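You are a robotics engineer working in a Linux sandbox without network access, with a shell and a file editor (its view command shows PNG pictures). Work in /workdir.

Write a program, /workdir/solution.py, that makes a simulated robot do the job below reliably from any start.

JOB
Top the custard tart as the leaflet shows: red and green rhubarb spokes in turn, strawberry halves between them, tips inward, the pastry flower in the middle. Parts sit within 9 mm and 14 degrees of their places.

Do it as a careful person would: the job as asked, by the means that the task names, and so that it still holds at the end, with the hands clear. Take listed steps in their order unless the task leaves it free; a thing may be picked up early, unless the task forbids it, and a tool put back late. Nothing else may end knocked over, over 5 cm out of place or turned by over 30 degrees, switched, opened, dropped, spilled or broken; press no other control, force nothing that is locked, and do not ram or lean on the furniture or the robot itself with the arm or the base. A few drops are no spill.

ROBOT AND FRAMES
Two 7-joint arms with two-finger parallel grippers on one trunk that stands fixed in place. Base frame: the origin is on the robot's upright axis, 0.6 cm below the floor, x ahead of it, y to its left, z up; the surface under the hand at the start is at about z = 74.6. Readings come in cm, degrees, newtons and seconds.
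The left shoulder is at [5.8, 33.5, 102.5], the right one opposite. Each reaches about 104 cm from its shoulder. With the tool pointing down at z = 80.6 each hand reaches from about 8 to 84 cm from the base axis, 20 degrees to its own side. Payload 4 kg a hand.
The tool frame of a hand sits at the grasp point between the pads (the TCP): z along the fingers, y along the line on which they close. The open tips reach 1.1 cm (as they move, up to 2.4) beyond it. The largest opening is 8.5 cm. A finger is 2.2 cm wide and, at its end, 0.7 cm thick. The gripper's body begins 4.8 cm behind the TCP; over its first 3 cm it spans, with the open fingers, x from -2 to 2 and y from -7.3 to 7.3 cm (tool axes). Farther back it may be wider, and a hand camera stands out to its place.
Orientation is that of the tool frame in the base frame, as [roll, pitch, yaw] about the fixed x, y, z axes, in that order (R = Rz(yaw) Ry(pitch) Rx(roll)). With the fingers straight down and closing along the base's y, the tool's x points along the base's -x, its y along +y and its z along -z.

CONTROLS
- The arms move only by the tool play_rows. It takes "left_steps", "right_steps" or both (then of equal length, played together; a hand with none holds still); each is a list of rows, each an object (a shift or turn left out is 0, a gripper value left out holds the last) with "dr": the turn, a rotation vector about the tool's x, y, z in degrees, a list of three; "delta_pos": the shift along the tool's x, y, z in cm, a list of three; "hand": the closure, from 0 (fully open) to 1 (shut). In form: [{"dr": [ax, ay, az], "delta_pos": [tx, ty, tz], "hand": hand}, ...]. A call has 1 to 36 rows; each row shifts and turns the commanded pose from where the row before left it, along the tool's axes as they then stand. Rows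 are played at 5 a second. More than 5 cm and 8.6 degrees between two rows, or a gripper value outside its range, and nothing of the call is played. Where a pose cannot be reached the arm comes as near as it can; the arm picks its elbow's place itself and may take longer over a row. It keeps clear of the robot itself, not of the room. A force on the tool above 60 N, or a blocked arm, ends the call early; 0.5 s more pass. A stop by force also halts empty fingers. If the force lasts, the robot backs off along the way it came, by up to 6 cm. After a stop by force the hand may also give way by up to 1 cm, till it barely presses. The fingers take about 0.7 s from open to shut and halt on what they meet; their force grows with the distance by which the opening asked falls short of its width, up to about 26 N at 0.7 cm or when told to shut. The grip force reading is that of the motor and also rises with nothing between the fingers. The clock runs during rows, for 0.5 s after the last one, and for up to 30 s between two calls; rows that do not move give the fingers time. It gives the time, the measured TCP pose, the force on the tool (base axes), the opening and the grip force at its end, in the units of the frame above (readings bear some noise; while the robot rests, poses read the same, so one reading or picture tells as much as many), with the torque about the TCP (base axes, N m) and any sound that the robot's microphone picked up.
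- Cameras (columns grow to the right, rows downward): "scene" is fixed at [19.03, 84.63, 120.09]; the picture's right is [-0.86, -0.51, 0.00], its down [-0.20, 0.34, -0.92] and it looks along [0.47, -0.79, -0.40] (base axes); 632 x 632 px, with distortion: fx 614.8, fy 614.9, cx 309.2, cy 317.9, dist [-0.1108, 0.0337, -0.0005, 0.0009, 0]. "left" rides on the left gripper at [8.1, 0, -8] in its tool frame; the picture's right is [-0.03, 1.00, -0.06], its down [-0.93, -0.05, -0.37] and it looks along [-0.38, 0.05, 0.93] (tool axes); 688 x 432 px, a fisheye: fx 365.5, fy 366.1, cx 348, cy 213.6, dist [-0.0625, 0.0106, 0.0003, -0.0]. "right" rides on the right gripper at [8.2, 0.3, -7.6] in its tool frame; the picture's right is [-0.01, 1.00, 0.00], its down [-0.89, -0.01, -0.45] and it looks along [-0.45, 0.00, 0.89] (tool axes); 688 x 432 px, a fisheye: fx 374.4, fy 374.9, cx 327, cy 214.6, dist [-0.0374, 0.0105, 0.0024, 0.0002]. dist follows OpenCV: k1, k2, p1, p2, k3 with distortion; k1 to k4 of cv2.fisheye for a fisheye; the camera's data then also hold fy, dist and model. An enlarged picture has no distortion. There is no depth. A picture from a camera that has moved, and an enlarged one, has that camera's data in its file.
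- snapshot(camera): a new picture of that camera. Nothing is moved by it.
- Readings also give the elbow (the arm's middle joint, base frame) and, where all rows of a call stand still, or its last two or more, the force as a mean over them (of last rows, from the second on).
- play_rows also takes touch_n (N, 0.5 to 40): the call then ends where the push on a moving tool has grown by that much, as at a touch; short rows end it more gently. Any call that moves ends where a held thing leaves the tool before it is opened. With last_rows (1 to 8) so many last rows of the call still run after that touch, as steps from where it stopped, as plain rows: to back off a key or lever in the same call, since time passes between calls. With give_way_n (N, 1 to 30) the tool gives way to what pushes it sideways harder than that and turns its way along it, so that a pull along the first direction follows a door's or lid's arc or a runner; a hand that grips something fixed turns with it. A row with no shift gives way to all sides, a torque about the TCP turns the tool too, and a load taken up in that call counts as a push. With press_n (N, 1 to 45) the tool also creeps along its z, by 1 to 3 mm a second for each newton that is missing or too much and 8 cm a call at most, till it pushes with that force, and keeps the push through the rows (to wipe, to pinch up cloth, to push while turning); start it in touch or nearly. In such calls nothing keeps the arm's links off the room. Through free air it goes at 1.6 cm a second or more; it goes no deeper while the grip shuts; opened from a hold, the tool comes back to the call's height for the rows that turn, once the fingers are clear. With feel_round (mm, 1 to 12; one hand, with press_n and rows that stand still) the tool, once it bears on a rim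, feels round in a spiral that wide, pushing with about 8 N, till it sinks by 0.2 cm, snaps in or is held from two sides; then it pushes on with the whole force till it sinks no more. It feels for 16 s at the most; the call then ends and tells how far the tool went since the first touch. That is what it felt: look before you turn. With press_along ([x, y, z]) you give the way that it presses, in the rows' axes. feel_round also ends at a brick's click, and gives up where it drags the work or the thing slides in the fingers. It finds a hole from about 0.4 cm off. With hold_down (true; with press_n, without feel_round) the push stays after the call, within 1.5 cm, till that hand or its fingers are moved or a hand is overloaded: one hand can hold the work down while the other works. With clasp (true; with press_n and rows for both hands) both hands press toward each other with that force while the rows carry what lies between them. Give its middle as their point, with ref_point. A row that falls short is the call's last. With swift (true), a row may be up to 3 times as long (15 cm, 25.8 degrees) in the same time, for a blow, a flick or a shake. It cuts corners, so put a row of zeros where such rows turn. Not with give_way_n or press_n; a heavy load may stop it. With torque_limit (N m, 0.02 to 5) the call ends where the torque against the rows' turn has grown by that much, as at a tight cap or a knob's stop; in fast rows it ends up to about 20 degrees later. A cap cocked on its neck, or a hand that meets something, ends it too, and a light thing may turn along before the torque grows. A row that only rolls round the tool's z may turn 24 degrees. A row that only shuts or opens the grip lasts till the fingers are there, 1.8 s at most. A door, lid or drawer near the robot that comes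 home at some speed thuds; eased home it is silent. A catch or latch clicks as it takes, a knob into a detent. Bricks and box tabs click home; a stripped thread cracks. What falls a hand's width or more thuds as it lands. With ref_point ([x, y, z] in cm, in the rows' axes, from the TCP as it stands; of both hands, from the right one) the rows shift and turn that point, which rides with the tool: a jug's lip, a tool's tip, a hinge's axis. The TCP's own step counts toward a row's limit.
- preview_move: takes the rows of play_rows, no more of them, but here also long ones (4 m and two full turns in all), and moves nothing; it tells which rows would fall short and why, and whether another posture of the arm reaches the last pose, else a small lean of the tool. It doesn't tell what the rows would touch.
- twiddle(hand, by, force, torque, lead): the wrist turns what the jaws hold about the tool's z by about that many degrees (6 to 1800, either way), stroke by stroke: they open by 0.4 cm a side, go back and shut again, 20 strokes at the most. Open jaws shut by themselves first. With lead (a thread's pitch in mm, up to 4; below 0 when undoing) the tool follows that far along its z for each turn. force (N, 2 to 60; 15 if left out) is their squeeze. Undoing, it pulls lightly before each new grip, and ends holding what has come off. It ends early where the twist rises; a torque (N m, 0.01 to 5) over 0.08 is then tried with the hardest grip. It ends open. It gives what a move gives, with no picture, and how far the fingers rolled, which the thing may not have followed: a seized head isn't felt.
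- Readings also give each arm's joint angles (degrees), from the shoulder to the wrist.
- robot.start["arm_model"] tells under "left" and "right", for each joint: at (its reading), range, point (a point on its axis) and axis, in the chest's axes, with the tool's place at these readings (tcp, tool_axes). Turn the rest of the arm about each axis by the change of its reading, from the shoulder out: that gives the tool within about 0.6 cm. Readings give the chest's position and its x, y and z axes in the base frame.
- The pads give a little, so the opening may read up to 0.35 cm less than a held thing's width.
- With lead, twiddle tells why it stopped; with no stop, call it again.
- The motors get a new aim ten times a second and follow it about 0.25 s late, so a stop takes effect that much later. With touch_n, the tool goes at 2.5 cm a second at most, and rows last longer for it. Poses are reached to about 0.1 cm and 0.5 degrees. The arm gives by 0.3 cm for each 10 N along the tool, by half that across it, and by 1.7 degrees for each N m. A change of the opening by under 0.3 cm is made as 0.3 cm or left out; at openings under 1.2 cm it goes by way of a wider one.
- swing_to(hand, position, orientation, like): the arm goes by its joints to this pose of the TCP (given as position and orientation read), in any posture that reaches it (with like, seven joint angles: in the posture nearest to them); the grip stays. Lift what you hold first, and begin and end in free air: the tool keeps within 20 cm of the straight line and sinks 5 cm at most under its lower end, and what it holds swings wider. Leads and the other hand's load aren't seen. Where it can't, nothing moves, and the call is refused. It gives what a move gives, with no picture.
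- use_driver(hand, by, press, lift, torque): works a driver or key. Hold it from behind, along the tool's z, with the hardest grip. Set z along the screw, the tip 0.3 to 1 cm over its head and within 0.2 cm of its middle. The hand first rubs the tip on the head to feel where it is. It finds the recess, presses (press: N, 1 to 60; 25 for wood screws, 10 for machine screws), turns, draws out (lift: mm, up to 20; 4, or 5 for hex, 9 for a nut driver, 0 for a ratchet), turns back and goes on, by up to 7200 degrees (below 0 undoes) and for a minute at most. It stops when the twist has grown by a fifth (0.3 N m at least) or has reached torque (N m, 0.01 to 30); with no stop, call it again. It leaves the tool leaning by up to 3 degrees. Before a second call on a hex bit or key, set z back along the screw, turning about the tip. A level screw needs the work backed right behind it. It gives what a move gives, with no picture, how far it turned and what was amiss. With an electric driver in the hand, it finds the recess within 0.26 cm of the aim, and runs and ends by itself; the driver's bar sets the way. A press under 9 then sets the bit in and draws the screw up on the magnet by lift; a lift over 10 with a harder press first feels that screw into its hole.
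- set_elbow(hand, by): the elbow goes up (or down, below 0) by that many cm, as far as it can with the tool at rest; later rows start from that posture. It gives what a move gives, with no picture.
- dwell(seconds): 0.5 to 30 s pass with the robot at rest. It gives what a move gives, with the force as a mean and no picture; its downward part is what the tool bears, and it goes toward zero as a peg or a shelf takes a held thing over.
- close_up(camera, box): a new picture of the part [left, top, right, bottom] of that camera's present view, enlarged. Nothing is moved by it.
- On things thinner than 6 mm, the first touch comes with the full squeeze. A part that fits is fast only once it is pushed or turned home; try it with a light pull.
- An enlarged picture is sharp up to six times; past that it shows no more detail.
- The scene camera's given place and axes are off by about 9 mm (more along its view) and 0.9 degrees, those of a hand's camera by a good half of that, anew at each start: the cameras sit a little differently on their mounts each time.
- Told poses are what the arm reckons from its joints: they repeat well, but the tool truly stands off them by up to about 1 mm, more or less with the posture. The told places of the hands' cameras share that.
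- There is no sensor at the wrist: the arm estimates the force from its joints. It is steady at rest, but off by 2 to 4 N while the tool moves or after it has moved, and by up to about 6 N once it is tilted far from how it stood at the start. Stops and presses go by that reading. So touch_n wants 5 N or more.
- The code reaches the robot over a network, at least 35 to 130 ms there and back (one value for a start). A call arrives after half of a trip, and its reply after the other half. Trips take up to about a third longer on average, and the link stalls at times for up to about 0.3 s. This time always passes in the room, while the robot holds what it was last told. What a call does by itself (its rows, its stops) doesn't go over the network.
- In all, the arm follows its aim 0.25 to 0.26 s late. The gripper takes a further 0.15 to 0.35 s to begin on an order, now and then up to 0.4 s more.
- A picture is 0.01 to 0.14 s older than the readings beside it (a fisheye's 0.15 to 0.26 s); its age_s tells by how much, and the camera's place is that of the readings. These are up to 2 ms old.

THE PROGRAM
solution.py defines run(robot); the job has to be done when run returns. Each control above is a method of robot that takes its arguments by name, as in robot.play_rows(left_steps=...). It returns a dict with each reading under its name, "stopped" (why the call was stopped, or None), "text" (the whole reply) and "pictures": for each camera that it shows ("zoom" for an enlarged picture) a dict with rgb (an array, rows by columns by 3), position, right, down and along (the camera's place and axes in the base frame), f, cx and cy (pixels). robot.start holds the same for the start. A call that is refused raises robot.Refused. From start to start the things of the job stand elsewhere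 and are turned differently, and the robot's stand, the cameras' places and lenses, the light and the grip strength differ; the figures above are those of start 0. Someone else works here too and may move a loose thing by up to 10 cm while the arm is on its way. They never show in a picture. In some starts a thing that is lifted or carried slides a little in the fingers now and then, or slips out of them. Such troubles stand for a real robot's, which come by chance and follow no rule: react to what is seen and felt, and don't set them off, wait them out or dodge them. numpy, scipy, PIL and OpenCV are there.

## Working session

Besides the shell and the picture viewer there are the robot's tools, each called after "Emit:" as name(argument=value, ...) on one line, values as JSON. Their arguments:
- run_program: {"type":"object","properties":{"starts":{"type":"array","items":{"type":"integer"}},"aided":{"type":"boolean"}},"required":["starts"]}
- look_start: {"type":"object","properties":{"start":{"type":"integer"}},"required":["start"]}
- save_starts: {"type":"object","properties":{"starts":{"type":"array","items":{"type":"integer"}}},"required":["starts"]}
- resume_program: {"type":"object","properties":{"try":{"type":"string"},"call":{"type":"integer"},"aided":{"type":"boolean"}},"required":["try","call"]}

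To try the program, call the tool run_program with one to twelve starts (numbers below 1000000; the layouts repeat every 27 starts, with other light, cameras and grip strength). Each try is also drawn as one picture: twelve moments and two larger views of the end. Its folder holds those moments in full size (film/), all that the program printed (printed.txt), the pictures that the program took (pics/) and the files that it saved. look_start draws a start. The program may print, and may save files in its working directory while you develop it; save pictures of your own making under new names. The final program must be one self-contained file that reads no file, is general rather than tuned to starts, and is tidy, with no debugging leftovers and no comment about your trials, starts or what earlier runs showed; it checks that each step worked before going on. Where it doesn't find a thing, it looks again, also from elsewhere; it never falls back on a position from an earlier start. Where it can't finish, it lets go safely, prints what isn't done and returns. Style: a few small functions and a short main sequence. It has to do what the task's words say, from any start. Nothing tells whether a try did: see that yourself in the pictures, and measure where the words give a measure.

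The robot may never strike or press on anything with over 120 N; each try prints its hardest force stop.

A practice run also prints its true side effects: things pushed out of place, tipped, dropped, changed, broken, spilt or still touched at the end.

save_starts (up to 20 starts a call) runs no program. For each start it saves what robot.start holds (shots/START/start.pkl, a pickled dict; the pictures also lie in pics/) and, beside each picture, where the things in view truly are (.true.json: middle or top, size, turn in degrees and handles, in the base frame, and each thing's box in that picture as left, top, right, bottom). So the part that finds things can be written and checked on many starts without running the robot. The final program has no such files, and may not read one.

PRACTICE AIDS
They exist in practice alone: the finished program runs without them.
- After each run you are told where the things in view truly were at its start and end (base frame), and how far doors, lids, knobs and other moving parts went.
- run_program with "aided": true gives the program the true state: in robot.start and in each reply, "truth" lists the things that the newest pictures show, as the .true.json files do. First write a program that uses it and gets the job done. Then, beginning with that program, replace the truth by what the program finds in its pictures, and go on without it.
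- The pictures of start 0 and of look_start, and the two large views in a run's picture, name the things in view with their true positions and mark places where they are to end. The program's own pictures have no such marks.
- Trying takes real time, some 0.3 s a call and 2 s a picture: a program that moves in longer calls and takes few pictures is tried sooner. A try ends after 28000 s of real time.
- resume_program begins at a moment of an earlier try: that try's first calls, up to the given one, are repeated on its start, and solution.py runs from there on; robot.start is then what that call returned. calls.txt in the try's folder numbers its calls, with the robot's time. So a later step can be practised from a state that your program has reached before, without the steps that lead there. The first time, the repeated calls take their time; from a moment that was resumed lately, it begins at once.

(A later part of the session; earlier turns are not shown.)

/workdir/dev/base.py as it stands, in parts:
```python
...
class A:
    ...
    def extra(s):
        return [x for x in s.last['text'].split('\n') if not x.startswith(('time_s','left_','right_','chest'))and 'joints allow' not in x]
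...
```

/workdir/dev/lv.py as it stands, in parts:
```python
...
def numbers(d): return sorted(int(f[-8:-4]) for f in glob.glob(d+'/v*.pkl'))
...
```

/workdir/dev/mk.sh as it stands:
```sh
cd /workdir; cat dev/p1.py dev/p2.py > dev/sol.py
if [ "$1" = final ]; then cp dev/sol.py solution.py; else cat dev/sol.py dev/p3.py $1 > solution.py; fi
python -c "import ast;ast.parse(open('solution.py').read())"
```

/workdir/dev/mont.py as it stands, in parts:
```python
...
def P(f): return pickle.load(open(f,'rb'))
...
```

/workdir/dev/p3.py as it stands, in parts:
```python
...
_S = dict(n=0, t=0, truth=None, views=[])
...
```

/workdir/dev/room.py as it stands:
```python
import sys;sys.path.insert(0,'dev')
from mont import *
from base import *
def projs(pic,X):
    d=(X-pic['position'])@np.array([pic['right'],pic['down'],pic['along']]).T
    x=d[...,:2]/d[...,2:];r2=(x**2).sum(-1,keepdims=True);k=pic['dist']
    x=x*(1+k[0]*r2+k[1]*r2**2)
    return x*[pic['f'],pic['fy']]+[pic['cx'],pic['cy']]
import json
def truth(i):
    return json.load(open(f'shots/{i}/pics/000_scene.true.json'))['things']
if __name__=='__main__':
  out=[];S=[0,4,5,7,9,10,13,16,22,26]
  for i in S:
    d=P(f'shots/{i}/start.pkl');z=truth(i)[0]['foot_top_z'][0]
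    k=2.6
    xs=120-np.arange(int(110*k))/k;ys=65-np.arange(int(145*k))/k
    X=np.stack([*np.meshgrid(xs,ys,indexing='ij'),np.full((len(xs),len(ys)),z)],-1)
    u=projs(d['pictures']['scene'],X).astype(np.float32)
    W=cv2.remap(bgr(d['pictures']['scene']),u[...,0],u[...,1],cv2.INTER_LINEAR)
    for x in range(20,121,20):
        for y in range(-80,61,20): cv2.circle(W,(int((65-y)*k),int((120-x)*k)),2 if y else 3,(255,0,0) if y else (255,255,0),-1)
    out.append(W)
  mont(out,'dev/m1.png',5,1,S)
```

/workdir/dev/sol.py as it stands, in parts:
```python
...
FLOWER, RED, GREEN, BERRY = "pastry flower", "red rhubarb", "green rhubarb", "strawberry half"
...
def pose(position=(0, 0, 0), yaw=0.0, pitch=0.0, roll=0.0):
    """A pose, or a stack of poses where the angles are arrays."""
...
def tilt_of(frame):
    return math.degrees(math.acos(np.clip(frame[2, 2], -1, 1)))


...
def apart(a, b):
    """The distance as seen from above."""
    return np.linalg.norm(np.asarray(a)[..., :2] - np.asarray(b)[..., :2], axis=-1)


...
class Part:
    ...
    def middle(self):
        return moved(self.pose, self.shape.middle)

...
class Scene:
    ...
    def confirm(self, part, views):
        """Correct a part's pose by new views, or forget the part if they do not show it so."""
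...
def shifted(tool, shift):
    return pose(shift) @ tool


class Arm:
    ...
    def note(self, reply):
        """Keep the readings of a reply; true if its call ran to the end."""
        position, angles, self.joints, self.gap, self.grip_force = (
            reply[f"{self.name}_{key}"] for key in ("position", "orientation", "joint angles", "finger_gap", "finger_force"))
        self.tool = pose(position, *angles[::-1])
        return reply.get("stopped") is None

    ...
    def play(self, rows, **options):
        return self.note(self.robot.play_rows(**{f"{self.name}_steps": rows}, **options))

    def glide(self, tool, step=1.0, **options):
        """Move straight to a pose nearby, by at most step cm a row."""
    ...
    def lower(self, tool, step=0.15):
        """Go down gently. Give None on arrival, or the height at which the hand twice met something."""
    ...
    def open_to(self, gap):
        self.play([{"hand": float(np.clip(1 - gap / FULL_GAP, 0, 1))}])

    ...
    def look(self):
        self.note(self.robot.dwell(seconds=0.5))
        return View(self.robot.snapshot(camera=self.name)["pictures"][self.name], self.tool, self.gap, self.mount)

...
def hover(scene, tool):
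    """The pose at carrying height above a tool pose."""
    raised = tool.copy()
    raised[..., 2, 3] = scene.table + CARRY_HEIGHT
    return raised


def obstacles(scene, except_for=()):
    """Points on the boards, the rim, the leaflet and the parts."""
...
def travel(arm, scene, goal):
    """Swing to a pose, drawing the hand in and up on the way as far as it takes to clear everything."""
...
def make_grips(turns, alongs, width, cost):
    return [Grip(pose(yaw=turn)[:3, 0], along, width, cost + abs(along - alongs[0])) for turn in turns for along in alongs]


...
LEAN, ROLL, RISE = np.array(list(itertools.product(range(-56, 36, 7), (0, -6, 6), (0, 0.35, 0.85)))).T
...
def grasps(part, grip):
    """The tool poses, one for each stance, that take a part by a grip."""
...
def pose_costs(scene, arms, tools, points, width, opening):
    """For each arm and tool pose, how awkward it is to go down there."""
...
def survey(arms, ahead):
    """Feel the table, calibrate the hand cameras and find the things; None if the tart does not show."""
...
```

```bash
cd /workdir; sed -n 222,350p dev/p1.py; cat dev/t14.py dev/t8.py dev/mont.py
```

```text
        """Lines of sight in the camera's axes."""
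        lens = self.picture
        matrix = np.array([[lens["f"], 0, lens["cx"]], [0, lens["fy"], lens["cy"]], [0, 0, 1]])
        flat = cv2.fisheye.undistortPoints(pixels[None].astype(float), matrix, np.array(lens["dist"]))[0]
        return np.column_stack([flat, np.ones(len(flat))])

    def sample(self, image, points, order=1):
        where = np.moveaxis(self.project(points)[..., ::-1], -1, 0)
        if image.ndim == 3:
            layers = np.moveaxis(image, -1, 0)
            return np.stack([ndimage.map_coordinates(i, where, order=order, mode="nearest") for i in layers], -1)
        return ndimage.map_coordinates(image, where, order=order, mode="nearest")

    def sees(self, points):
        return self.sample(self.free, points, 0) > 0

    def without(self, parts):
        """This view, blind where the given parts show."""
        view = copy.copy(self)
        view.free = self.free.copy()
        for part in parts:
            outline = cv2.convexHull(self.project(part.body).round().astype(np.int32))
            cv2.fillConvexPoly(view.free, outline, 0)
            cv2.polylines(view.free, [outline], True, 0, 5)
        return view


def vote(views, points, mask_of):
    """Count the views that see each point, and the share of them in which it lies in a mask."""
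    seen = np.array([view.sees(points) for view in views])
    hits = np.array([view.sample(mask_of(view), points, 0) for view in views])
    return seen.sum(0), (seen & hits).sum(0) / np.maximum(seen.sum(0), 1)


# ---------------------------------------------------------------- finding the parts

LOOSE = np.array([2, 2, 0.6, 0.5, 0.5, 2])          # how far a fit may stray: cm and radians
LEVEL = np.array([2, 2, 1e-3, 1e-3, 1e-3, 2])
SURE_FIT, GOOD_FIT, POOR_FIT = 0.05, 0.14, 0.19      # mean misfits of an outline


def outline_errors(part, view):
    """Points on the part's outline, how far outside its colour patch they lie, and the slope of that."""
    shape = part.shape
    eye = (view.eye - part.pose[:3, 3]) @ part.pose[:3, :3]
    front = np.einsum("nfk,nk->nf", shape.normals, eye - shape.points) > 0
    on_outline = (front & shape.skin).sum(1) == 1
    if part.kind == BERRY:                                      # its cut end is partly red
        on_outline &= front.sum(1) == 1
    points = moved(part.pose, shape.points[on_outline])
    seen = view.sees(points)
    points = points[seen & (seen.sum() > 0.3 * len(points))]
    probes = points + 0.03 * np.eye(4, 3, -1)[:, None]
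    error = view.sample(view.edges[shape.colour], probes)
    error = error * np.linalg.norm(points - view.eye, axis=1) / view.picture["f"]
    return points, error[0], (error[1:] - error[0]).T / 0.03


def misfit(part, views):
    """The mean error of the outline. Its geometric mean over the views forgives one that glare has spoilt."""
    errors = [outline_errors(part, view)[1] for view in views]
    means = [abs(np.clip(error, -0.5, 0.3)).mean() for error in errors if len(error)]
    return np.prod(means) ** (1 / len(means)) if len(means) >= min(2, len(views)) else 1.0


def robust_weights(errors, scale):
    return 1 / np.sqrt(1 + (errors / scale) ** 2) / 0.15


def fit(part, views, freedom=LOOSE, rounds=12):
    """Shift and turn a part until its outline matches all the views."""
    part, strayed = Part(part.kind, part.pose.copy()), np.zeros(6)
    for scale in np.geomspace(0.5, 0.07, rounds):
        points, errors, slopes = map(np.concatenate, zip(*(outline_errors(part, v) for v in views)))
        pivot, weights = part.middle, robust_weights(errors, scale)
        rows = np.hstack([slopes, np.cross(points - pivot, slopes)]) * weights[:, None]
        step = -np.linalg.solve(rows.T @ rows + np.diag(freedom ** -2.0 + 2),
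                                rows.T @ (errors * weights) + strayed / freedom ** 2)
        strayed += step
        part.pose[:3, 3] -= pivot
        part.pose = nudge(step) @ part.pose
        part.pose[:3, 3] += pivot
    return part


def petal_yaw(flower, views):
    """The direction of one of the flower's eight petals, by the dark creases between them."""
    rings, creases = np.array([ring(r, 0.9, 360) for r in (1.3, 1.5, 1.7)]) + flower.pose[:3, 3], 0
    for view in views:
        brightness = view.sample(view.log, rings).mean((0, 2))
        broad, fine = (ndimage.gaussian_filter1d(brightness, width, mode="wrap") for width in (7.5, 1.8))
        creases += ((broad - fine) * view.sees(rings[-1])).reshape(8, 45).sum(0)
    return creases.argmax() + 22.5


def best_fit(guesses, views):
    """Fit all guesses roughly and the likeliest ones finely, each at its own height and tilt."""
    rough = sorted((fit(guess, views, LEVEL, 5) for guess in guesses), key=lambda part: misfit(part, views))
    return min((fit(part, views, LEVEL) for part in rough[:3]), key=lambda part: misfit(part, views))


def likeliest(explanations, views):
    part = min(explanations, key=lambda pair: pair[0] * (misfit(pair[1], views) + 0.015))[1]
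    if part.kind == FLOWER:
        part.pose = part.pose @ pose(yaw=wrap(petal_yaw(part, views) - yaw_of(part.pose), 45))
    return part


def overlap(a, b):
    """Whether two parts would have to be inside each other."""
    return any((moved(np.linalg.inv(p.pose), q.body) @ p.shape.faces[:, :3].T + p.shape.faces[:, 3]).max(1).min() < -0.45
               for p, q in ((a, b), (b, a))) if apart(a.middle, b.middle) < 6 else False


# ---------------------------------------------------------------- finding the tart, the leaflet and the boards

WORK_AREA = (36, -54), (94, 62)
CLEAR_RIM = 0.28


def edge_map(view, area):
    """The strength of colour edges on a level grid, as a function of their direction."""
    colours = view.sample(view.log, area)
    along_x, along_y = (ndimage.gaussian_filter(colours, (1, 1, 0), order=o) for o in ((1, 0, 0), (0, 1, 0)))
    tensor = np.stack([(a * b).sum(-1) for a, b in ((along_x, along_x), (along_x, along_y), (along_y, along_y))])
    return tensor * view.sees(area)


def rough_tart(views, height, step=0.2):
import sys;sys.path.insert(0,'dev')
from lv import *
def crop(v,at,size=4,out=220):
    im=bgr(v.picture);at=np.array(at,float)
    u=(v.project(at));w=size*v.picture['f']/np.linalg.norm(at-v.eye);k=out/2/w
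    return cv2.warpAffine(im,np.array([[k,0,out/2-k*u[0]],[0,k,out/2-k*u[1]]]),(out,out),flags=cv2.INTER_CUBIC)
if __name__=='__main__':
    ims=[]
    for d,n,at in (('018_start31',1457,(76.95,-6.6,74.2)),('018_start31',624,(58.95,-10.1,74.2)),('018_start31',1710,(69.5,9.2,76.1)),('018_start30',1494,(47.3,7.3,73.7)),('018_start30',581,(62.2,5.9,75.8)),('018_start31',709,(85.6,-25.6,74.2))):
        d='runs/'+d;N=numbers(d);i=N.index(n);V=[load(d,k) for k in N[i-3:i+1]]
        ims+=[crop(v,at) for v in V]+[draw(v,[],4,np.array(at),4,220) for v in V[:2]]
    mont(ims,'dev/o.png',6)
import sys;sys.path.insert(0,'dev')
from lv import *
from room import truth
from multiprocessing import Pool
M=P('dev/mounts.pkl')
def load6(f,mount):
    p=P(f);T=np.eye(4);T[:3,3],T[:3,:3]=p['tool'];return View(p,T,p['gap'],mount)
def judge(S,V,T,spot,reach,known=()):
    o=[];E=[];extra=[]
    for p in S.parts:
        t=min(T,key=lambda t:apart(p.middle,t.middle));e=p.middle-t.middle;W=[v.without([q for q in S.parts if q is not p]) for v in V]
        if apart(e,[0,0])>1.5: extra.append(p.kind[0]+('' if tilt_of(p.pose)<5 else '!'));continue
        if t.kind==BERRY and min(t.size[:2])<2.7: continue
        ye=wrap(yaw_of(p.pose)-yaw_of(t.pose),p.shape.symmetry)
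        if t.tilt>4 or tilt_of(p.pose)>5 or t.kind!=p.kind or abs(ye)>8 or abs(e).max()>.3:
            ex=S.explanations(p.shape.colour,[p.middle],W)
            o.append(f"{t.kind[0]}{p.kind[0]} T{t.tilt}/{tilt_of(p.pose):.0f} y{ye:.0f} e{abs(e).max():.1f} d{S.depth_on_board(p.middle):.1f} "+'/'.join('%.0f'%(1000*misfit(q,W)) for _,q in ex))
    miss=[t.kind[0] for t in T if apart(t.middle,spot)<reach-2 and min([apart(t.middle,p.middle) for p in S.parts]+[9])>1.5 and not(t.kind==BERRY and min(t.size[:2])<2.7)]
    return f"{len(S.parts)}+{''.join(extra)}"+(f" MISS{miss}" if miss else '')+(f' {o}' if o else '')
def job(d):
    i=int(d.split('start')[1]);out=[]
    if '006' in d:
        T0=truth(i);z=T0[0]['foot_top_z'][0];A=[load6(f'{d}/{h}{k}.pkl',M[i,h]) for h in('left','right') for k in range(5)];G=[(A[:4],1,T0),(A[5:9],-1,T0)]
    else:
        z=P(d+'/survey.pkl')['table'];A=[load(d,n) for n in numbers(d)[:16]];G=[]
        for ns,sp in groups(d,650 if '008' not in d else int([l for l in open(d+'/log.txt') if 'True 2.8' in l][0].split('#')[1].split(']')[0])):
            V=[load(d,n) for n in ns];T={tuple(t['centre']):t for v in V for t in things(v.r['truth'])};G.append((V,sp,list(T.values())))
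    S=Scene(z);S.locate_tart(A if '006' in d else A[:4]+A[8:12]);S.locate_fixtures(A)
    for V,sp,T in G:
        reach=26 if np.isscalar(sp) else 22
        if np.isscalar(sp): sp=S.tart[:2,3]+[0,26*sp]
        S.parts=[];S.locate_parts(V,sp,reach);S.locate_parts(V,sp,reach);out.append(judge(S,V,true_parts(T),sp,reach))
    return f"{i} {' '.join(str((b-S.tart)[:2,3].round(1))+str(round(yaw_of(b))) for b in [S.leaflet]+S.boards)} "+' | '.join(out)
if __name__=='__main__':
    for r in Pool(2).imap(job,sorted(sum((glob.glob(f'runs/{a}*') for a in sys.argv[1:]),[]))): print(r.replace("'",''),flush=True)
import cv2,numpy as np,sys
def mont(files,out,cols,scale=1.0,labels=None):
    ims=[cv2.imread(f) if isinstance(f,str) else f for f in files]
    ims=[cv2.resize(i,None,fx=scale,fy=scale,interpolation=cv2.INTER_AREA if scale<1 else cv2.INTER_CUBIC) for i in ims]
    h=max(i.shape[0] for i in ims);w=max(i.shape[1] for i in ims)
    rows=(len(ims)+cols-1)//cols
    M=np.zeros((rows*h,cols*w,3),np.uint8)
    for k,i in enumerate(ims):
        i=i.copy()
        if labels: cv2.putText(i,str(labels[k]),(5,20),0,0.6,(255,255,0),2)
        M[k//cols*h:k//cols*h+i.shape[0],k%cols*w:k%cols*w+i.shape[1]]=i
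    cv2.imwrite(out,M)
import pickle
def P(f): return pickle.load(open(f,'rb'))
def bgr(p): return p['rgb'][:,:,::-1].copy()
```

```bash
cd /workdir; for d in 019_start52 019_start38 019_start44 019_start47 019_start34 018_start29 018_start50 018_start53; do echo == $d; grep squeeze runs/$d/log.txt | awk 'NR==1||NR==2||NR==6||NR>=10' | head -11 | cut -d' ' -f5- | cut -c1-170; done
```

```text
== 019_start52
True 4.6 gap 3.97 F 3.2 4.55>4.56/0.5 4.40>4.47/0.4 4.07>3.97/3.2
True 1.8 gap 1.64 F 13.7 1.75>1.76/0.5 1.42>1.64/13.7
True 1.8 gap 1.68 F 15.6 1.70>1.72/1.9 1.37>1.68/15.6
True 2.8 gap 2.48 F 7.8 2.65>2.69/0.7 2.32>2.48/7.8
True 2.8 gap 2.48 F 14.5 2.70>2.69/1.0 2.37>2.48/14.5
True 2.8 gap 1.85 F 22.2 2.55>2.60/0.7 2.22>1.85/22.2
True 2.8 gap 1.99 F 21.3 2.65>2.69/0.5 2.32>1.99/21.3
True 2.8 gap 1.99 F 26.9 2.60>2.65/1.6 2.27>1.99/26.9
True 2.8 gap 2.35 F 3.2 2.60>2.60/0.8 2.27>2.35/3.2
True 2.8 gap 1.76 F 22.5 2.45>2.48/0.7 2.12>1.76/22.5
True 2.8 gap 1.81 F 5.0 2.45>2.44/0.3 2.35>2.35/0.3 2.30>2.29/0.3 2.20>2.25/0.8 1.87>1.81/5.0
== 019_start38
True 4.6 gap 4.27 F 2.1 4.65>4.65/0.7 4.32>4.27/2.1
True 1.8 gap 1.65 F 13.8 1.75>1.75/0.7 1.42>1.65/13.8
True 1.8 gap 1.65 F 14.7 1.70>1.71/1.6 1.37>1.65/14.7
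True 2.8 gap 2.17 F 29.5 2.70>2.69/0.6 2.37>2.17/29.5
False 2.8 gap 2.06 F 0.0 2.65>2.62/1.5
True 2.8 gap 2.48 F 6.3 2.60>2.62/1.6 2.27>2.48/6.3
True 2.8 gap 2.48 F 6.2 2.65>2.62/0.7 2.32>2.48/6.2
True 2.8 gap 2.24 F 31.4 2.65>2.62/1.3 2.32>2.24/31.4
False 2.8 gap 2.06 F 0.0 2.65>2.69/0.9
True 2.8 gap 2.24 F 5.8 2.60>2.62/1.1 2.35>2.34/0.4 2.02>2.24/5.8
False 2.8 gap 2.13 F 0.1
== 019_start44
True 4.6 gap 4.08 F 3.3 4.55>4.56/1.2 4.22>4.08/3.3
True 1.8 gap 1.68 F 8.1 1.80>1.76/0.4 1.47>1.68/8.1
True 1.8 gap 1.63 F 14.3 1.70>1.73/1.7 1.37>1.63/14.3
True 2.8 gap 2.48 F 9.4 2.60>2.64/0.9 2.27>2.48/9.4
True 2.8 gap 2.4 F 11.7 2.65>2.68/0.3 2.60>2.59/1.0 2.27>2.40/11.7
True 2.8 gap 1.99 F 10.6 2.65>2.68/1.2 2.10>2.11/1.6 1.77>1.99/10.6
True 2.8 gap 2.48 F 5.7 2.65>2.68/1.2 2.32>2.48/5.7
True 2.8 gap 2.35 F 21.9 2.65>2.68/1.4 2.32>2.35/21.9
True 2.8 gap 2.04 F 11.5 2.65>2.64/0.4 2.55>2.59/0.3 2.10>2.16/1.2 1.77>2.04/11.5
True 2.8 gap 2.48 F 5.0 2.70>2.68/0.3 2.60>2.64/0.9 2.27>2.48/5.0
True 2.8 gap 2.48 F 9.5 2.70>2.71/0.3 2.60>2.68/1.0 2.27>2.48/9.5
== 019_start47
True 4.6 gap 4.41 F 1.4 4.65>4.64/0.6 4.32>4.41/1.4
True 1.8 gap 1.68 F 11.7 1.75>1.76/1.0 1.42>1.68/11.7
True 1.8 gap 1.68 F 11.9 1.75>1.76/1.1 1.42>1.68/11.9
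True 2.8 gap 2.57 F 8.1 2.70>2.69/0.3 2.65>2.73/0.5 2.32>2.57/8.1
True 2.8 gap 2.46 F 9.0 2.65>2.65/0.3 2.55>2.61/1.7 2.22>2.46/9.0
True 2.8 gap 2.5 F 9.0 2.60>2.61/0.6 2.27>2.50/9.0
True 2.8 gap 2.46 F 9.7 2.50>2.57/1.5 2.17>2.46/9.7
True 2.8 gap 2.46 F 9.2 2.55>2.61/1.1 2.22>2.46/9.2
True 2.8 gap 2.5 F 8.2 2.60>2.65/0.6 2.27>2.50/8.2
True 2.8 gap 2.5 F 8.8 2.60>2.65/0.8 2.27>2.50/8.8
False 3.2 gap 2.57 F 0.0 2.75>2.73/0.7 2.42>2.46/0.5
== 019_start34
True 4.6 gap 4.28 F 2.0 4.65>4.63/0.9 4.32>4.35/1.3 4.60>4.63/0.5 4.27>4.28/2.0
True 1.8 gap 1.68 F 8.0 1.70>1.72/1.7 1.37>1.68/8.0
True 1.8 gap 1.68 F 6.4 1.75>1.76/0.7 1.42>1.68/6.4
True 2.8 gap 2.56 F 6.6 2.65>2.67/0.8 2.32>2.56/6.6
True 2.8 gap 2.56 F 7.3 2.65>2.67/1.3 2.32>2.56/7.3
True 2.8 gap 2.6 F 4.9 2.70>2.72/0.4 2.37>2.60/4.9
True 2.8 gap 2.56 F 6.1 2.65>2.67/0.9 2.32>2.56/6.1
True 2.8 gap 2.56 F 6.1 2.70>2.72/0.3 2.65>2.67/1.1 2.32>2.56/6.1
True 2.8 gap 2.6 F 4.5 2.75>2.72/0.5 2.42>2.60/4.5
True 2.8 gap 2.52 F 7.1 2.60>2.65/1.2 2.27>2.52/7.1
False 2.8 gap 2.04 F 0.0
== 018_start29
True 4.6 gap 4.37 F 1.5 4.60>4.64/0.9 4.27>4.37/1.5
True 1.8 gap 1.68 F 7.5 1.75>1.76/0.6 1.42>1.68/7.5
True 5.8 gap 5.69 F 5.3 5.80>5.85/1.2 5.47>5.69/5.3
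False 1.8 gap 1.05 F 0.2
True 1.8 gap 1.68 F 7.2 1.70>1.76/1.1 1.37>1.68/7.2
True 5.8 gap 5.73 F 4.3 5.85>5.89/0.6 5.52>5.73/4.3
True 1.8 gap 1.72 F 7.5 1.70>1.76/1.1 1.37>1.72/7.5
True 2.8 gap 2.54 F 5.5 2.65>2.69/0.4 2.32>2.54/5.5
True 2.8 gap 2.46 F 5.6 2.50>2.57/0.5 2.17>2.46/5.6
True 2.8 gap 2.5 F 5.6 2.60>2.61/0.7 2.27>2.50/5.6
True 2.8 gap 2.57 F 5.8 2.65>2.69/0.6 2.32>2.57/5.8
== 018_start50
True 4.6 gap 4.41 F 1.7 4.65>4.65/0.4 4.32>4.41/1.7
True 1.8 gap 1.68 F 10.3 1.75>1.75/0.5 1.42>1.68/10.3
True 1.8 gap 1.68 F 9.8 1.75>1.75/0.4 1.42>1.68/9.8
True 1.8 gap 1.68 F 10.1 1.75>1.75/1.3 1.42>1.68/10.1
True 2.8 gap 2.52 F 8.4 2.60>2.62/1.4 2.27>2.52/8.4
True 2.8 gap 2.55 F 8.0 2.70>2.76/0.3 2.65>2.69/0.9 2.32>2.55/8.0
True 2.8 gap 2.48 F 4.7 2.60>2.59/0.4 2.27>2.48/4.7
True 2.8 gap 2.45 F 8.3 2.55>2.55/0.7 2.22>2.45/8.3
True 2.8 gap 2.48 F 5.2 2.60>2.59/0.4 2.27>2.48/5.2
True 2.8 gap 2.45 F 6.5 2.55>2.55/0.7 2.22>2.45/6.5
True 2.8 gap 2.45 F 5.4 2.55>2.55/0.6 2.22>2.45/5.4
== 018_start53
True 4.6 gap 4.08 F 2.9 4.60>4.62/0.3 4.55>4.59/0.5 4.22>4.28/1.1 4.45>4.45/0.3 4.40>4.49/0.7 4.07>4.08/2.9
True 1.8 gap 1.67 F 10.2 1.75>1.77/0.6 1.42>1.67/10.2
True 1.8 gap 1.67 F 9.2 1.75>1.77/0.7 1.42>1.67/9.2
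True 1.8 gap 1.67 F 9.6 1.75>1.77/1.2 1.42>1.67/9.6
True 2.8 gap 2.52 F 6.4 2.65>2.69/1.0 2.32>2.52/6.4
True 2.8 gap 2.55 F 6.3 2.70>2.72/1.4 2.37>2.55/6.3
True 2.8 gap 2.52 F 6.1 2.65>2.69/1.0 2.32>2.52/6.1
True 2.8 gap 2.52 F 6.1 2.70>2.69/0.7 2.37>2.52/6.1
True 2.8 gap 2.52 F 9.2 2.60>2.65/1.4 2.27>2.52/9.2
True 2.8 gap 2.52 F 6.1 2.65>2.69/0.8 2.32>2.52/6.1
True 2.8 gap 2.55 F 5.7 2.70>2.69/0.7 2.37>2.55/5.7
```

```bash
cd /workdir; cat > dev/rs.py <<'EOF'
# usage: rs.py extra.py run_dir:call ... : solution.py that restores the scene as logged in the first view after that call
import sys;sys.path.insert(0,'dev')
from lv import *
import base64,re
A=[]
for a in sys.argv[2:]:
    d,call=a.split(':');d='runs/'+d;call=int(call)
    n=[k for k in numbers(d) if k>call][0];sc=P(f'{d}/v{n:04d}.pkl')['scene'];sv=P(d+'/survey.pkl')
    last=P(f'{d}/v{[k for k in numbers(d) if k<=call+1][-1]:04d}.pkl')
    if last['scene'] is None and sc is None: sc=P(f'{d}/v{[k for k in numbers(d) if k>n][0]:04d}.pkl')['scene']
    A.append((last['hand'],last['tool'][:3,3],sc,sv))
blob=base64.b64encode(pickle.dumps(A))
open('solution.py','w').write(open('dev/sol.py').read()+open('dev/p3.py').read()+f'''
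def find_things(arms):
    import base64
    _,_,sc,sv=min(pickle.loads(base64.b64decode({blob})),key=lambda a:apart(a[1],arms[a[0]=='right'].tool[:3,3]))
    s=Scene(sc['table'],sc['tart'],sc['leaflet'],sv['boards'],[Part(k,q) for k,q in sc['parts']]);_S['scene']=s
    for a in arms: a.mount=sv['mounts'][a.name];a.berth=np.array([32,s.tart[1,3]+32*a.side,s.table+24])
    return s
'''+open(sys.argv[1]).read())
EOF
cat > dev/x0.py <<'EOF'
def to(arm,g): return arm.play([{'hand':1-g/8.5}])
def rd(arm,n):
    F=[arm.grip_force]
    for _ in range(n-1): arm.note(arm.robot.dwell(seconds=.5));F.append(arm.grip_force)
    return F
def hx(F,k=1): return ''.join('%x'%min(round(f*k),15) for f in F)
def goto(scene,arms,part,lean,dz,along=-.5,turns=(90,270),w=2.8,**_):
    e=part.pose;C=[]
    for arm in arms:
      for g in make_grips(turns,(along,),w,0):
        t=grasps(part,g)[(LEAN==lean)&(ROLL==0)&(RISE==0)];C.append((pose_costs(scene,[arm],t,obstacles(scene,[part]),w,.8)[0,0]+.1*apart(part.middle,arm.shoulder),t[0],arm))
    c,tool,arm=min(C,key=lambda c:c[0])
    if c>100: return None
    travel(arm,scene,hover(scene,tool));arm.open_to(w+.8)
    if not scene.confirm(part,[arm.look()]): return None
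    tool=shifted(part.pose@np.linalg.inv(e)@tool,[0,0,dz]);arm.glide(shifted(tool,[0,0,2]));arm.lower(tool);return arm,tool
def trials(scene,arms,conds,rounds=1):
    B=sorted([p for p in scene.parts if p.kind==BERRY and tilt_of(p.pose)<5],key=lambda p:p.middle[0])
    for part in B*rounds:
        for c in conds:
            if part not in scene.parts: break
            r=goto(scene,arms,part,**c)
            if r is not None:
                conds.remove(c);conds.append(c);yield c,*r;to(r[0],c.get('w',2.8)+.8);r[0].glide(hover(scene,r[0].tool));break
def carry(arm):
    t=arm.tool;arm.glide(shifted(t,[0,0,.8]));F=[arm.grip_force]
    arm.play([{'delta_pos':[s*.4,0,0],'dr':[0,0,s*3]} for s in (1,-1,-1,1)*5]);F.append(arm.grip_force)
    arm.note(arm.robot.dwell(seconds=6));F.append(arm.grip_force);arm.glide(t,.3);return F
EOF
cat > dev/x1.py <<'EOF'
def top_tart(scene,arms):
    rng=np.random.default_rng(0);H=lambda g:1-g/8.5
    for c,arm,tool in trials(scene,arms,[dict(lean=l,dz=0,mode=m) for m,l in (('L',0),('L',14),('Z',0),('M',0),('L',7),('W',0),('Y',0),('L',-14))]):
        o=[];mode=c['mode'];up=lambda z:shifted(tool,[0,0,z])
        def close(g): to(arm,g+.4);to(arm,g);return arm.grip_force
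        for rep in range(5):
            z={'L':.12,'Z':-.15,'Y':-.15}.get(mode,0);arm.glide(up(z))
            for gap in 2.8-.1*np.arange(7):
                if close(gap)>.35: break
            s='%d:%s'%(round(gap*10),hx([arm.grip_force],2))
            if mode=='L':
                while arm.grip_force<1.5 and z>-.12:
                    z-=.06;to(arm,gap+.4);arm.glide(up(z));to(arm,gap);s+=hx([arm.grip_force],2)
            if mode in 'ZM' and arm.grip_force<1.5 or mode=='Y': gap-=.1*(1+(mode=='Y'));close(gap)
            if mode=='W':
                gap-=.1;to(arm,3.6);arm.play([{'hand':H(gap-.32),'delta_pos':[.02,0,0]},{'hand':H(gap),'delta_pos':[-.02,0,0]}]+[{'hand':H(gap)}]*3)
            g1=arm.gap;F=rd(arm,4);C=carry(arm)
            o.append(s+'>%d/%s^%s'%(round(100*(g1-gap)),hx(F,2),hx(C,2)));to(arm,3.6)
        print(mode,c['lean'],*o)
EOF
sh dev/mk.sh; cat dev/x0.py dev/x1.py > dev/xx.py; python dev/rs.py dev/xx.py 019_start52:62 019_start38:63 019_start44:63; sed -n '60,65p' runs/019_start38/calls.txt | cut -c1-100
```

```text
60 140.3 s snapshot
61 145.8 s swing_to
62 146.9 s dwell
63 147.1 s snapshot
64 178.2 s swing_to
65 179.6 s play_rows
```

Emit:
resume_program(try="019_start52", call=62)

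```text
start 52: the program ran to its end; ended at 1446 s after 785 calls; force stops 0; side effects: tart berry0 broken; tart berry1 broken; tart berry3 broken; tart berry5 broken; tart berry6 broken; picture: runs/024_start52/film.png
truly, at the start (base frame, cm): custard tart middle [65.0, 0.3, 76.1], turned -104.0 degrees; red rhubarb stick middle [56.6, 24.3, 76.3], turned 86.0 degrees; green rhubarb stick middle [53.2, 27.0, 76.3], turned 82.0 degrees; red rhubarb stick middle [61.6, 29.0, 76.3], turned 16.0 degrees; green rhubarb stick middle [54.6, 19.4, 76.3], turned -20.0 degrees; red rhubarb stick middle [68.5, 24.4, 76.3], turned 149.0 degrees; green rhubarb stick middle [62.8, 17.1, 76.3], turned -124.0 degrees; red rhubarb stick middle [76.6, 29.3, 76.3], turned -167.0 degrees; green rhubarb stick middle [71.2, 16.4, 76.3], turned 129.0 degrees; strawberry half middle [61.0, -17.0, 76.3], turned 152.0 degrees; strawberry half middle [54.2, -19.9, 75.5], turned 30.0 degrees; strawberry half middle [82.5, -20.2, 76.3], turned 83.0 degrees; strawberry half middle [69.6, -22.3, 76.3], turned -33.0 degrees; strawberry half middle [63.5, -21.2, 76.3], turned 144.0 degrees; strawberry half middle [65.5, -30.5, 76.3], turned 19.0 degrees; strawberry half middle [77.1, -21.1, 76.3], turned 14.0 degrees
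truly, at the end (base frame, cm): custard tart middle [65.0, 0.3, 76.1], turned -104.0 degrees; red rhubarb stick middle [56.6, 24.3, 76.3], turned 86.0 degrees; green rhubarb stick middle [53.2, 27.0, 76.3], turned 82.0 degrees; red rhubarb stick middle [61.6, 29.0, 76.3], turned 16.0 degrees; green rhubarb stick middle [54.6, 19.4, 76.3], turned -20.0 degrees; red rhubarb stick middle [68.5, 24.4, 76.3], turned 149.0 degrees; green rhubarb stick middle [62.8, 17.1, 76.3], turned -124.0 degrees; red rhubarb stick middle [76.6, 29.3, 76.3], turned -167.0 degrees; green rhubarb stick middle [71.2, 16.4, 76.3], turned 129.0 degrees; strawberry half middle [60.9, -16.8, 76.3], turned 148.0 degrees; strawberry half middle [54.2, -19.9, 75.5], turned 27.0 degrees; strawberry half middle [82.6, -20.1, 76.3], turned 82.0 degrees; strawberry half middle [69.8, -22.3, 76.3], turned -35.0 degrees; strawberry half middle [63.6, -21.1, 76.3], turned 144.0 degrees; strawberry half middle [65.9, -30.3, 76.3], turned 11.0 degrees; strawberry half middle [77.4, -21.1, 76.3], turned 14.0 degrees
L 0 26:126>5/6553^554 26:11000>5/0000^000 22:136>5/6544^634 22:024>5/4564^565 22:23>9/3232^223
L 14 26:10213>9/3221^132 25:23>6/3322^223 25:26>6/6666^767 24:39>12/9887^899 24:3>4/3433^000
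Z 0 26:c>0/ccbb^ccd 26:6>5/6664^544 27:2>-4/f000^000 22:1>-15/f100^000 22:0>2/0000^000
M 0 26:3>10/8998^988 27:2>5/4434^243 26:2>10/8988^898 27:2>5/3434^342 26:b>0/baca^abd
L 7 25:14>6/4233^000 26:11231>9/1112^223 25:31a>6/abbb^baa 25:1f>6/f000^000 22:125>9/5776^675
W 0 26:2>6/0000^000 24:f>9/0000^000 22:2>6/5655^666 22:0>2/ffff^fff 22:1>-2/ffff^fff
Y 0 28:1>-4/fede^eef 27:3>6/efdd^eed 28:2>0/cccc^ddd 22:2>16/ffff^fff 28:1>9/0000^000
The tart is topped.
```

```bash
cd /workdir
cat > dev/x1.py <<'EOF'
def top_tart(scene,arms):
    rng=np.random.default_rng(0);H=lambda g:1-g/8.5;out=[]
    arm=arms[1]
    r=arm.robot._r.preview_move(right_steps=[{'delta_pos':[0,0,0]}]);print(list(r),r['text'][:200])
    fast='right_finger_gap' in r
    if not fast:
        r=arm.robot._r.snapshot(camera='left');print(list(r))
    def peek(arm):
        r=arm.robot._r.preview_move(right_steps=[{'delta_pos':[0,0,0]}]) if fast else arm.robot._r.snapshot(camera='left')
        return r['time_s'],r[arm.name+'_finger_gap'],r[arm.name+'_finger_force']
    k=0
    for c,arm,tool in trials(scene,arms,[dict(lean=0,dz=0)]):
        k+=1
        if k>4: break
        for rep in range(3):
            to(arm,5.5);g=2.4;t=_S['t']
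            arm.play([{'hand':H(g),'delta_pos':[.02*(-1)**rep,0,0],'dr':[0,0,.3*(-1)**rep]}])
            S=[(_S['t'],arm.gap,arm.grip_force)]+[peek(arm) for _ in range(14)]
            print(k,'%.1f..%.1f'%(S[0][0]-t,S[-1][0]-t),*['%d/%.0f'%(round(100*a),f) for _,a,f in S])
EOF
cat dev/x0.py dev/x1.py > dev/xx.py; python dev/rs.py dev/xx.py 019_start52:62 019_start38:63 019_start44:63
```

```text
(no output)
```

Emit:
resume_program(try="019_start52", call=62)

```text
start 52: the program ran to its end; ended at 168 s after 13 calls; force stops 0; side effects: tart berry1 is still touched; picture: runs/025_start52/film.png
truly, at the start (base frame, cm): custard tart middle [65.0, 0.3, 76.1], turned -104.0 degrees; red rhubarb stick middle [56.6, 24.3, 76.3], turned 86.0 degrees; green rhubarb stick middle [53.2, 27.0, 76.3], turned 82.0 degrees; red rhubarb stick middle [61.6, 29.0, 76.3], turned 16.0 degrees; green rhubarb stick middle [54.6, 19.4, 76.3], turned -20.0 degrees; red rhubarb stick middle [68.5, 24.4, 76.3], turned 149.0 degrees; green rhubarb stick middle [62.8, 17.1, 76.3], turned -124.0 degrees; red rhubarb stick middle [76.6, 29.3, 76.3], turned -167.0 degrees; green rhubarb stick middle [71.2, 16.4, 76.3], turned 129.0 degrees; strawberry half middle [61.0, -17.0, 76.3], turned 152.0 degrees; strawberry half middle [54.2, -19.9, 75.5], turned 30.0 degrees; strawberry half middle [82.5, -20.2, 76.3], turned 83.0 degrees; strawberry half middle [69.6, -22.3, 76.3], turned -33.0 degrees; strawberry half middle [63.5, -21.2, 76.3], turned 144.0 degrees; strawberry half middle [65.5, -30.5, 76.3], turned 19.0 degrees; strawberry half middle [77.1, -21.1, 76.3], turned 14.0 degrees
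truly, at the end (base frame, cm): custard tart middle [65.0, 0.3, 76.1], turned -104.0 degrees; red rhubarb stick middle [56.6, 24.3, 76.3], turned 86.0 degrees; green rhubarb stick middle [53.2, 27.0, 76.3], turned 82.0 degrees; red rhubarb stick middle [61.6, 29.0, 76.3], turned 16.0 degrees; green rhubarb stick middle [54.6, 19.4, 76.3], turned -20.0 degrees; red rhubarb stick middle [68.5, 24.4, 76.3], turned 149.0 degrees; green rhubarb stick middle [62.8, 17.1, 76.3], turned -124.0 degrees; red rhubarb stick middle [76.6, 29.3, 76.3], turned -167.0 degrees; green rhubarb stick middle [71.2, 16.4, 76.3], turned 129.0 degrees; strawberry half middle [61.4, -17.4, 76.3], turned 152.0 degrees; strawberry half middle [54.2, -19.8, 75.5], turned 30.0 degrees; strawberry half middle [84.3, -20.4, 75.9], turned 66.0 degrees; strawberry half middle [70.1, -22.6, 76.3], turned -33.0 degrees; strawberry half middle [63.9, -21.6, 76.3], turned 145.0 degrees; strawberry half middle [66.0, -30.8, 76.3], turned 20.0 degrees; strawberry half middle [77.5, -21.3, 76.3], turned 15.0 degrees
['stopped', 'text', 'every row is in reach', 'pictures'] every row is in reach
['stopped', 'text', 'taken', 'pictures']
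```

```bash
cd /workdir; cat > dev/x1.py <<'EOF'
def top_tart(scene,arms):
    rng=np.random.default_rng(0);H=lambda g:1-g/8.5;out=[]
    def peek(arm):
        arm.note(arm.robot.dwell(seconds=.5));return _S['t'],arm.gap,arm.grip_force
    k=0;scene.parts=[p for p in scene.parts if p.middle[2]>scene.table+1.2]
    for c,arm,tool in trials(scene,arms,[dict(lean=0,dz=0)]):
        k+=1;w=[5.5,3.2][k%2]
        for rep in range(5):
            to(arm,w);g=2.4;t=_S['t']
            arm.play([{'hand':H(g),'delta_pos':[.06*(-1)**rep,0,0],'dr':[0,0,.6*(-1)**rep]}])
            S=[(_S['t'],arm.gap,arm.grip_force)]+[peek(arm) for _ in range(5)]
            print(k,w,'%.1f..%.1f'%(S[0][0]-t,S[-1][0]-t),*['%d/%.0f'%(round(100*a),f) for _,a,f in S])
            if S[-1][2]<1: break
EOF
cat dev/x0.py dev/x1.py > dev/xx.py; python dev/rs.py dev/xx.py 019_start52:62 019_start38:63 019_start44:63
```

```text
(no output)
```

Emit:
resume_program(try="019_start52", call=62)

```text
start 52: the program ran to its end; ended at 403 s after 185 calls; force stops 0; side effects: tart berry3 broken; tart berry5 broken; tart berry6 broken; picture: runs/026_start52/film.png
truly, at the start (base frame, cm): custard tart middle [65.0, 0.3, 76.1], turned -104.0 degrees; red rhubarb stick middle [56.6, 24.3, 76.3], turned 86.0 degrees; green rhubarb stick middle [53.2, 27.0, 76.3], turned 82.0 degrees; red rhubarb stick middle [61.6, 29.0, 76.3], turned 16.0 degrees; green rhubarb stick middle [54.6, 19.4, 76.3], turned -20.0 degrees; red rhubarb stick middle [68.5, 24.4, 76.3], turned 149.0 degrees; green rhubarb stick middle [62.8, 17.1, 76.3], turned -124.0 degrees; red rhubarb stick middle [76.6, 29.3, 76.3], turned -167.0 degrees; green rhubarb stick middle [71.2, 16.4, 76.3], turned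 129.0 degrees; strawberry half middle [61.0, -17.0, 76.3], turned 152.0 degrees; strawberry half middle [54.2, -19.9, 75.5], turned 30.0 degrees; strawberry half middle [82.5, -20.2, 76.3], turned 83.0 degrees; strawberry half middle [69.6, -22.3, 76.3], turned -33.0 degrees; strawberry half middle [63.5, -21.2, 76.3], turned 144.0 degrees; strawberry half middle [65.5, -30.5, 76.3], turned 19.0 degrees; strawberry half middle [77.1, -21.1, 76.3], turned 14.0 degrees
truly, at the end (base frame, cm): custard tart middle [65.0, 0.3, 76.1], turned -104.0 degrees; red rhubarb stick middle [56.6, 24.3, 76.3], turned 86.0 degrees; green rhubarb stick middle [53.2, 27.0, 76.3], turned 82.0 degrees; red rhubarb stick middle [61.6, 29.0, 76.3], turned 16.0 degrees; green rhubarb stick middle [54.6, 19.4, 76.3], turned -20.0 degrees; red rhubarb stick middle [68.5, 24.4, 76.3], turned 149.0 degrees; green rhubarb stick middle [62.8, 17.1, 76.3], turned -124.0 degrees; red rhubarb stick middle [76.6, 29.3, 76.3], turned -167.0 degrees; green rhubarb stick middle [71.2, 16.4, 76.3], turned 129.0 degrees; strawberry half middle [61.1, -17.0, 76.3], turned 151.0 degrees; strawberry half middle [54.2, -19.9, 75.5], turned 30.0 degrees; strawberry half middle [82.5, -20.2, 76.3], turned 83.0 degrees; strawberry half middle [69.6, -22.4, 76.3], turned -34.0 degrees; strawberry half middle [63.4, -21.3, 76.3], turned 143.0 degrees; strawberry half middle [65.4, -30.5, 76.3], turned 19.0 degrees; strawberry half middle [77.2, -21.2, 76.3], turned 15.0 degrees
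1 3.2 1.3..6.7 256/8 256/8 256/7 256/7 256/8 256/8
1 3.2 1.3..6.6 244/12 252/3 309/1 248/4 248/4 248/4
1 3.2 1.4..6.7 248/4 248/4 248/3 248/4 248/4 248/4
1 3.2 1.3..6.7 248/4 248/4 248/4 248/3 248/4 248/4
1 3.2 1.3..6.7 248/4 248/4 248/4 248/4 248/4 248/4
2 5.5 1.3..6.7 244/13 252/5 248/3 248/3 248/4 248/3
2 5.5 1.3..6.6 248/3 248/4 248/4 248/4 248/3 248/3
2 5.5 1.3..6.6 248/4 248/3 248/4 248/4 248/4 248/4
2 5.5 1.3..6.8 248/4 248/4 248/3 248/3 248/4 248/4
2 5.5 1.3..6.6 248/4 248/4 248/3 248/4 248/4 248/4
3 3.2 1.3..6.7 256/6 256/6 256/6 256/6 256/5 256/6
3 3.2 1.3..6.7 252/8 252/8 252/8 252/8 252/8 252/8
3 3.2 1.3..6.6 256/5 256/5 256/5 256/6 256/5 256/6
3 3.2 1.3..6.7 252/6 252/7 252/6 252/6 252/6 252/7
3 3.2 1.3..6.7 256/6 256/6 256/6 256/6 256/6 256/6
4 5.5 1.3..6.7 256/8 256/7 256/7 256/8 256/8 256/7
4 5.5 1.3..6.6 252/15 332/1 244/0 244/0 244/0 244/0
5 3.2 1.3..6.6 248/13 304/1 239/0 239/0 239/0 239/0
6 5.5 1.3..6.8 252/14 212/26 225/2 252/0 252/0 252/0
The tart is topped.
```

```bash
cd /workdir; cat > dev/x1.py <<'EOF'
def top_tart(scene,arms):
    rng=np.random.default_rng(0);H=lambda g:1-g/8.5;out=[]
    for c,arm,tool in trials(scene,arms,[dict(lean=0,dz=0),dict(lean=0,dz=0),dict(lean=14,dz=0)]):
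        o=[]
        for g in [2.5]*10+[2.6]*6+[2.5]*2:
            to(arm,3.6);arm.glide(tool@pose([rng.uniform(-.1,.1),rng.uniform(-.1,.1),0],rng.uniform(-2,2)));t=_S['t'];to(arm,g);t=_S['t']-t;g1=arm.gap;F=rd(arm,2)
            o.append('%d/%s%s'%(round(100*g1)-200,hx(F),'' if t<1.9 else '(%.1f)'%t))
            if F[-1]<.4 and g<2.55: break
        print(c['lean'],'%.0f'%tool[0,3],*o)
EOF
cat dev/x0.py dev/x1.py > dev/xx.py; python dev/rs.py dev/xx.py 019_start52:62 019_start38:63 019_start44:63
```

```text
(no output)
```

Emit:
resume_program(try="019_start52", call=62)

```text
start 52: the program ran to its end; ended at 422 s after 176 calls; force stops 0; side effects: tart berry0 broken; tart berry1 broken; tart berry3 broken; tart berry4 broken; tart berry5 broken; tart berry6 broken; picture: runs/027_start52/film.png
truly, at the start (base frame, cm): custard tart middle [65.0, 0.3, 76.1], turned -104.0 degrees; red rhubarb stick middle [56.6, 24.3, 76.3], turned 86.0 degrees; green rhubarb stick middle [53.2, 27.0, 76.3], turned 82.0 degrees; red rhubarb stick middle [61.6, 29.0, 76.3], turned 16.0 degrees; green rhubarb stick middle [54.6, 19.4, 76.3], turned -20.0 degrees; red rhubarb stick middle [68.5, 24.4, 76.3], turned 149.0 degrees; green rhubarb stick middle [62.8, 17.1, 76.3], turned -124.0 degrees; red rhubarb stick middle [76.6, 29.3, 76.3], turned -167.0 degrees; green rhubarb stick middle [71.2, 16.4, 76.3], turned 129.0 degrees; strawberry half middle [61.0, -17.0, 76.3], turned 152.0 degrees; strawberry half middle [54.2, -19.9, 75.5], turned 30.0 degrees; strawberry half middle [82.5, -20.2, 76.3], turned 83.0 degrees; strawberry half middle [69.6, -22.3, 76.3], turned -33.0 degrees; strawberry half middle [63.5, -21.2, 76.3], turned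 144.0 degrees; strawberry half middle [65.5, -30.5, 76.3], turned 19.0 degrees; strawberry half middle [77.1, -21.1, 76.3], turned 14.0 degrees
truly, at the end (base frame, cm): custard tart middle [65.0, 0.3, 76.1], turned -104.0 degrees; red rhubarb stick middle [56.6, 24.3, 76.3], turned 86.0 degrees; green rhubarb stick middle [53.2, 27.0, 76.3], turned 82.0 degrees; red rhubarb stick middle [61.6, 29.0, 76.3], turned 16.0 degrees; green rhubarb stick middle [54.6, 19.4, 76.3], turned -20.0 degrees; red rhubarb stick middle [68.5, 24.4, 76.3], turned 149.0 degrees; green rhubarb stick middle [62.8, 17.1, 76.3], turned -124.0 degrees; red rhubarb stick middle [76.6, 29.3, 76.3], turned -167.0 degrees; green rhubarb stick middle [71.2, 16.4, 76.3], turned 129.0 degrees; strawberry half middle [61.0, -16.9, 76.3], turned 150.0 degrees; strawberry half middle [54.2, -19.8, 75.5], turned 29.0 degrees; strawberry half middle [82.5, -20.2, 76.3], turned 83.0 degrees; strawberry half middle [69.6, -22.3, 76.3], turned -34.0 degrees; strawberry half middle [63.1, -21.1, 76.3], turned 143.0 degrees; strawberry half middle [65.5, -30.5, 76.3], turned 19.0 degrees; strawberry half middle [77.2, -21.2, 76.3], turned 15.0 degrees
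0 54 56/66 52/00(2.1)
0 56 56/66 56/66 52/00(2.0)
14 62 56/56 48/00(2.0)
0 64 60/44 60/33 60/44 60/44 60/44 60/44 60/44 60/44 60/54 60/44 65/21 69/11 69/11 65/22 69/11 65/32 56/66 52/00(2.1)
0 65 60/77 48/00(2.1)
14 69 88/10
0 77 52/f0
The tart is topped.
```

```bash
cd /workdir
cat > dev/x1.py <<'EOF'
def top_tart(scene,arms):
    rng=np.random.default_rng(0);H=lambda g:1-g/8.5;out=[]
    for c,arm,tool in trials(scene,arms,[dict(lean=0,dz=0,air=1),dict(lean=0,dz=0,along=.9),dict(lean=0,dz=0,along=-1.9),dict(lean=-28,dz=0,turns=(90,)),dict(lean=-28,dz=0,turns=(270,)),dict(lean=0,dz=.25),dict(lean=0,dz=0,air=1)]):
        o=[]
        def touch():
            for gap in 2.8-.1*np.arange(8):
                to(arm,gap+.4);to(arm,gap)
                if arm.grip_force>.4: break
            o.append('[%d:%d/%.1f]'%(round(gap*10),round(100*arm.gap)-200,arm.grip_force));return gap
        if c.get('air'):
            for rep in range(8):
                gap=touch()
                if gap<2.35: break
                arm.glide(shifted(tool,[0,0,.3]),.3);o.append('%.1f'%arm.grip_force);to(arm,gap-.3);g1=arm.gap;F=rd(arm,3);o.append('%d/%s'%(round(100*g1)-200,hx(F)));arm.glide(tool);to(arm,3.6)
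        else:
          gap=touch()
          for g in [gap-.1]*7+[gap-.2]*7:
            to(arm,3.6);to(arm,g);g1=arm.gap;F=rd(arm,2)
            o.append('%d/%s'%(round(100*g1)-200,hx(F)))
            if F[-1]<.4: break
        print(*c.values(),'%.0f'%tool[0,3],*o)
EOF
cat dev/x0.py dev/x1.py > dev/xx.py; python dev/rs.py dev/xx.py 019_start52:62 019_start38:63 019_start44:63
```

```text
(no output)
```

Emit:
resume_program(try="019_start52", call=62)

```text
start 52: the program ran to its end; ended at 470 s after 213 calls; force stops 0; side effects: tart berry0 broken; tart berry1 broken; tart berry3 broken; tart berry4 broken; tart berry6 broken; tart berry7 broken; picture: runs/028_start52/film.png
truly, at the start (base frame, cm): custard tart middle [65.0, 0.3, 76.1], turned -104.0 degrees; red rhubarb stick middle [56.6, 24.3, 76.3], turned 86.0 degrees; green rhubarb stick middle [53.2, 27.0, 76.3], turned 82.0 degrees; red rhubarb stick middle [61.6, 29.0, 76.3], turned 16.0 degrees; green rhubarb stick middle [54.6, 19.4, 76.3], turned -20.0 degrees; red rhubarb stick middle [68.5, 24.4, 76.3], turned 149.0 degrees; green rhubarb stick middle [62.8, 17.1, 76.3], turned -124.0 degrees; red rhubarb stick middle [76.6, 29.3, 76.3], turned -167.0 degrees; green rhubarb stick middle [71.2, 16.4, 76.3], turned 129.0 degrees; strawberry half middle [61.0, -17.0, 76.3], turned 152.0 degrees; strawberry half middle [54.2, -19.9, 75.5], turned 30.0 degrees; strawberry half middle [82.5, -20.2, 76.3], turned 83.0 degrees; strawberry half middle [69.6, -22.3, 76.3], turned -33.0 degrees; strawberry half middle [63.5, -21.2, 76.3], turned 144.0 degrees; strawberry half middle [65.5, -30.5, 76.3], turned 19.0 degrees; strawberry half middle [77.1, -21.1, 76.3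], turned 14.0 degrees
truly, at the end (base frame, cm): custard tart middle [65.0, 0.3, 76.1], turned -104.0 degrees; red rhubarb stick middle [56.6, 24.3, 76.3], turned 86.0 degrees; green rhubarb stick middle [53.2, 27.0, 76.3], turned 82.0 degrees; red rhubarb stick middle [61.6, 29.0, 76.3], turned 16.0 degrees; green rhubarb stick middle [54.6, 19.4, 76.3], turned -20.0 degrees; red rhubarb stick middle [68.5, 24.4, 76.3], turned 149.0 degrees; green rhubarb stick middle [62.8, 17.1, 76.3], turned -124.0 degrees; red rhubarb stick middle [76.6, 29.3, 76.3], turned -167.0 degrees; green rhubarb stick middle [71.2, 16.4, 76.3], turned 129.0 degrees; strawberry half middle [61.0, -16.9, 76.3], turned 151.0 degrees; strawberry half middle [54.3, -19.8, 75.5], turned 27.0 degrees; strawberry half middle [82.5, -20.2, 76.3], turned 83.0 degrees; strawberry half middle [69.7, -22.5, 76.3], turned -38.0 degrees; strawberry half middle [63.5, -21.2, 76.3], turned 142.0 degrees; strawberry half middle [66.0, -30.3, 76.3], turned 14.0 degrees; strawberry half middle [77.1, -21.1, 76.3], turned 15.0 degrees
0 0 1 54 [26:69/1.6] 1.4 -11/f00 [21:16/0.6]
0 0 0.9 57 [21:16/1.5] 4/f0
-28 0 (90,) 61 [25:56/3.1] 31/f0
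0 0 -1.9 65 [26:69/1.3] 56/66 52/f0
0 0.25 65 [25:60/1.4] 48/33 31/33 44/22 31/34 39/11 44/21 44/10
-28 0 (270,) 69 [23:35/0.8] 12/f1 25/00
0 0 1 77 [27:73/0.8] 0.9 56/666 [26:69/1.7] 1.8 104/200 [22:25/0.5]
The tart is topped.
```

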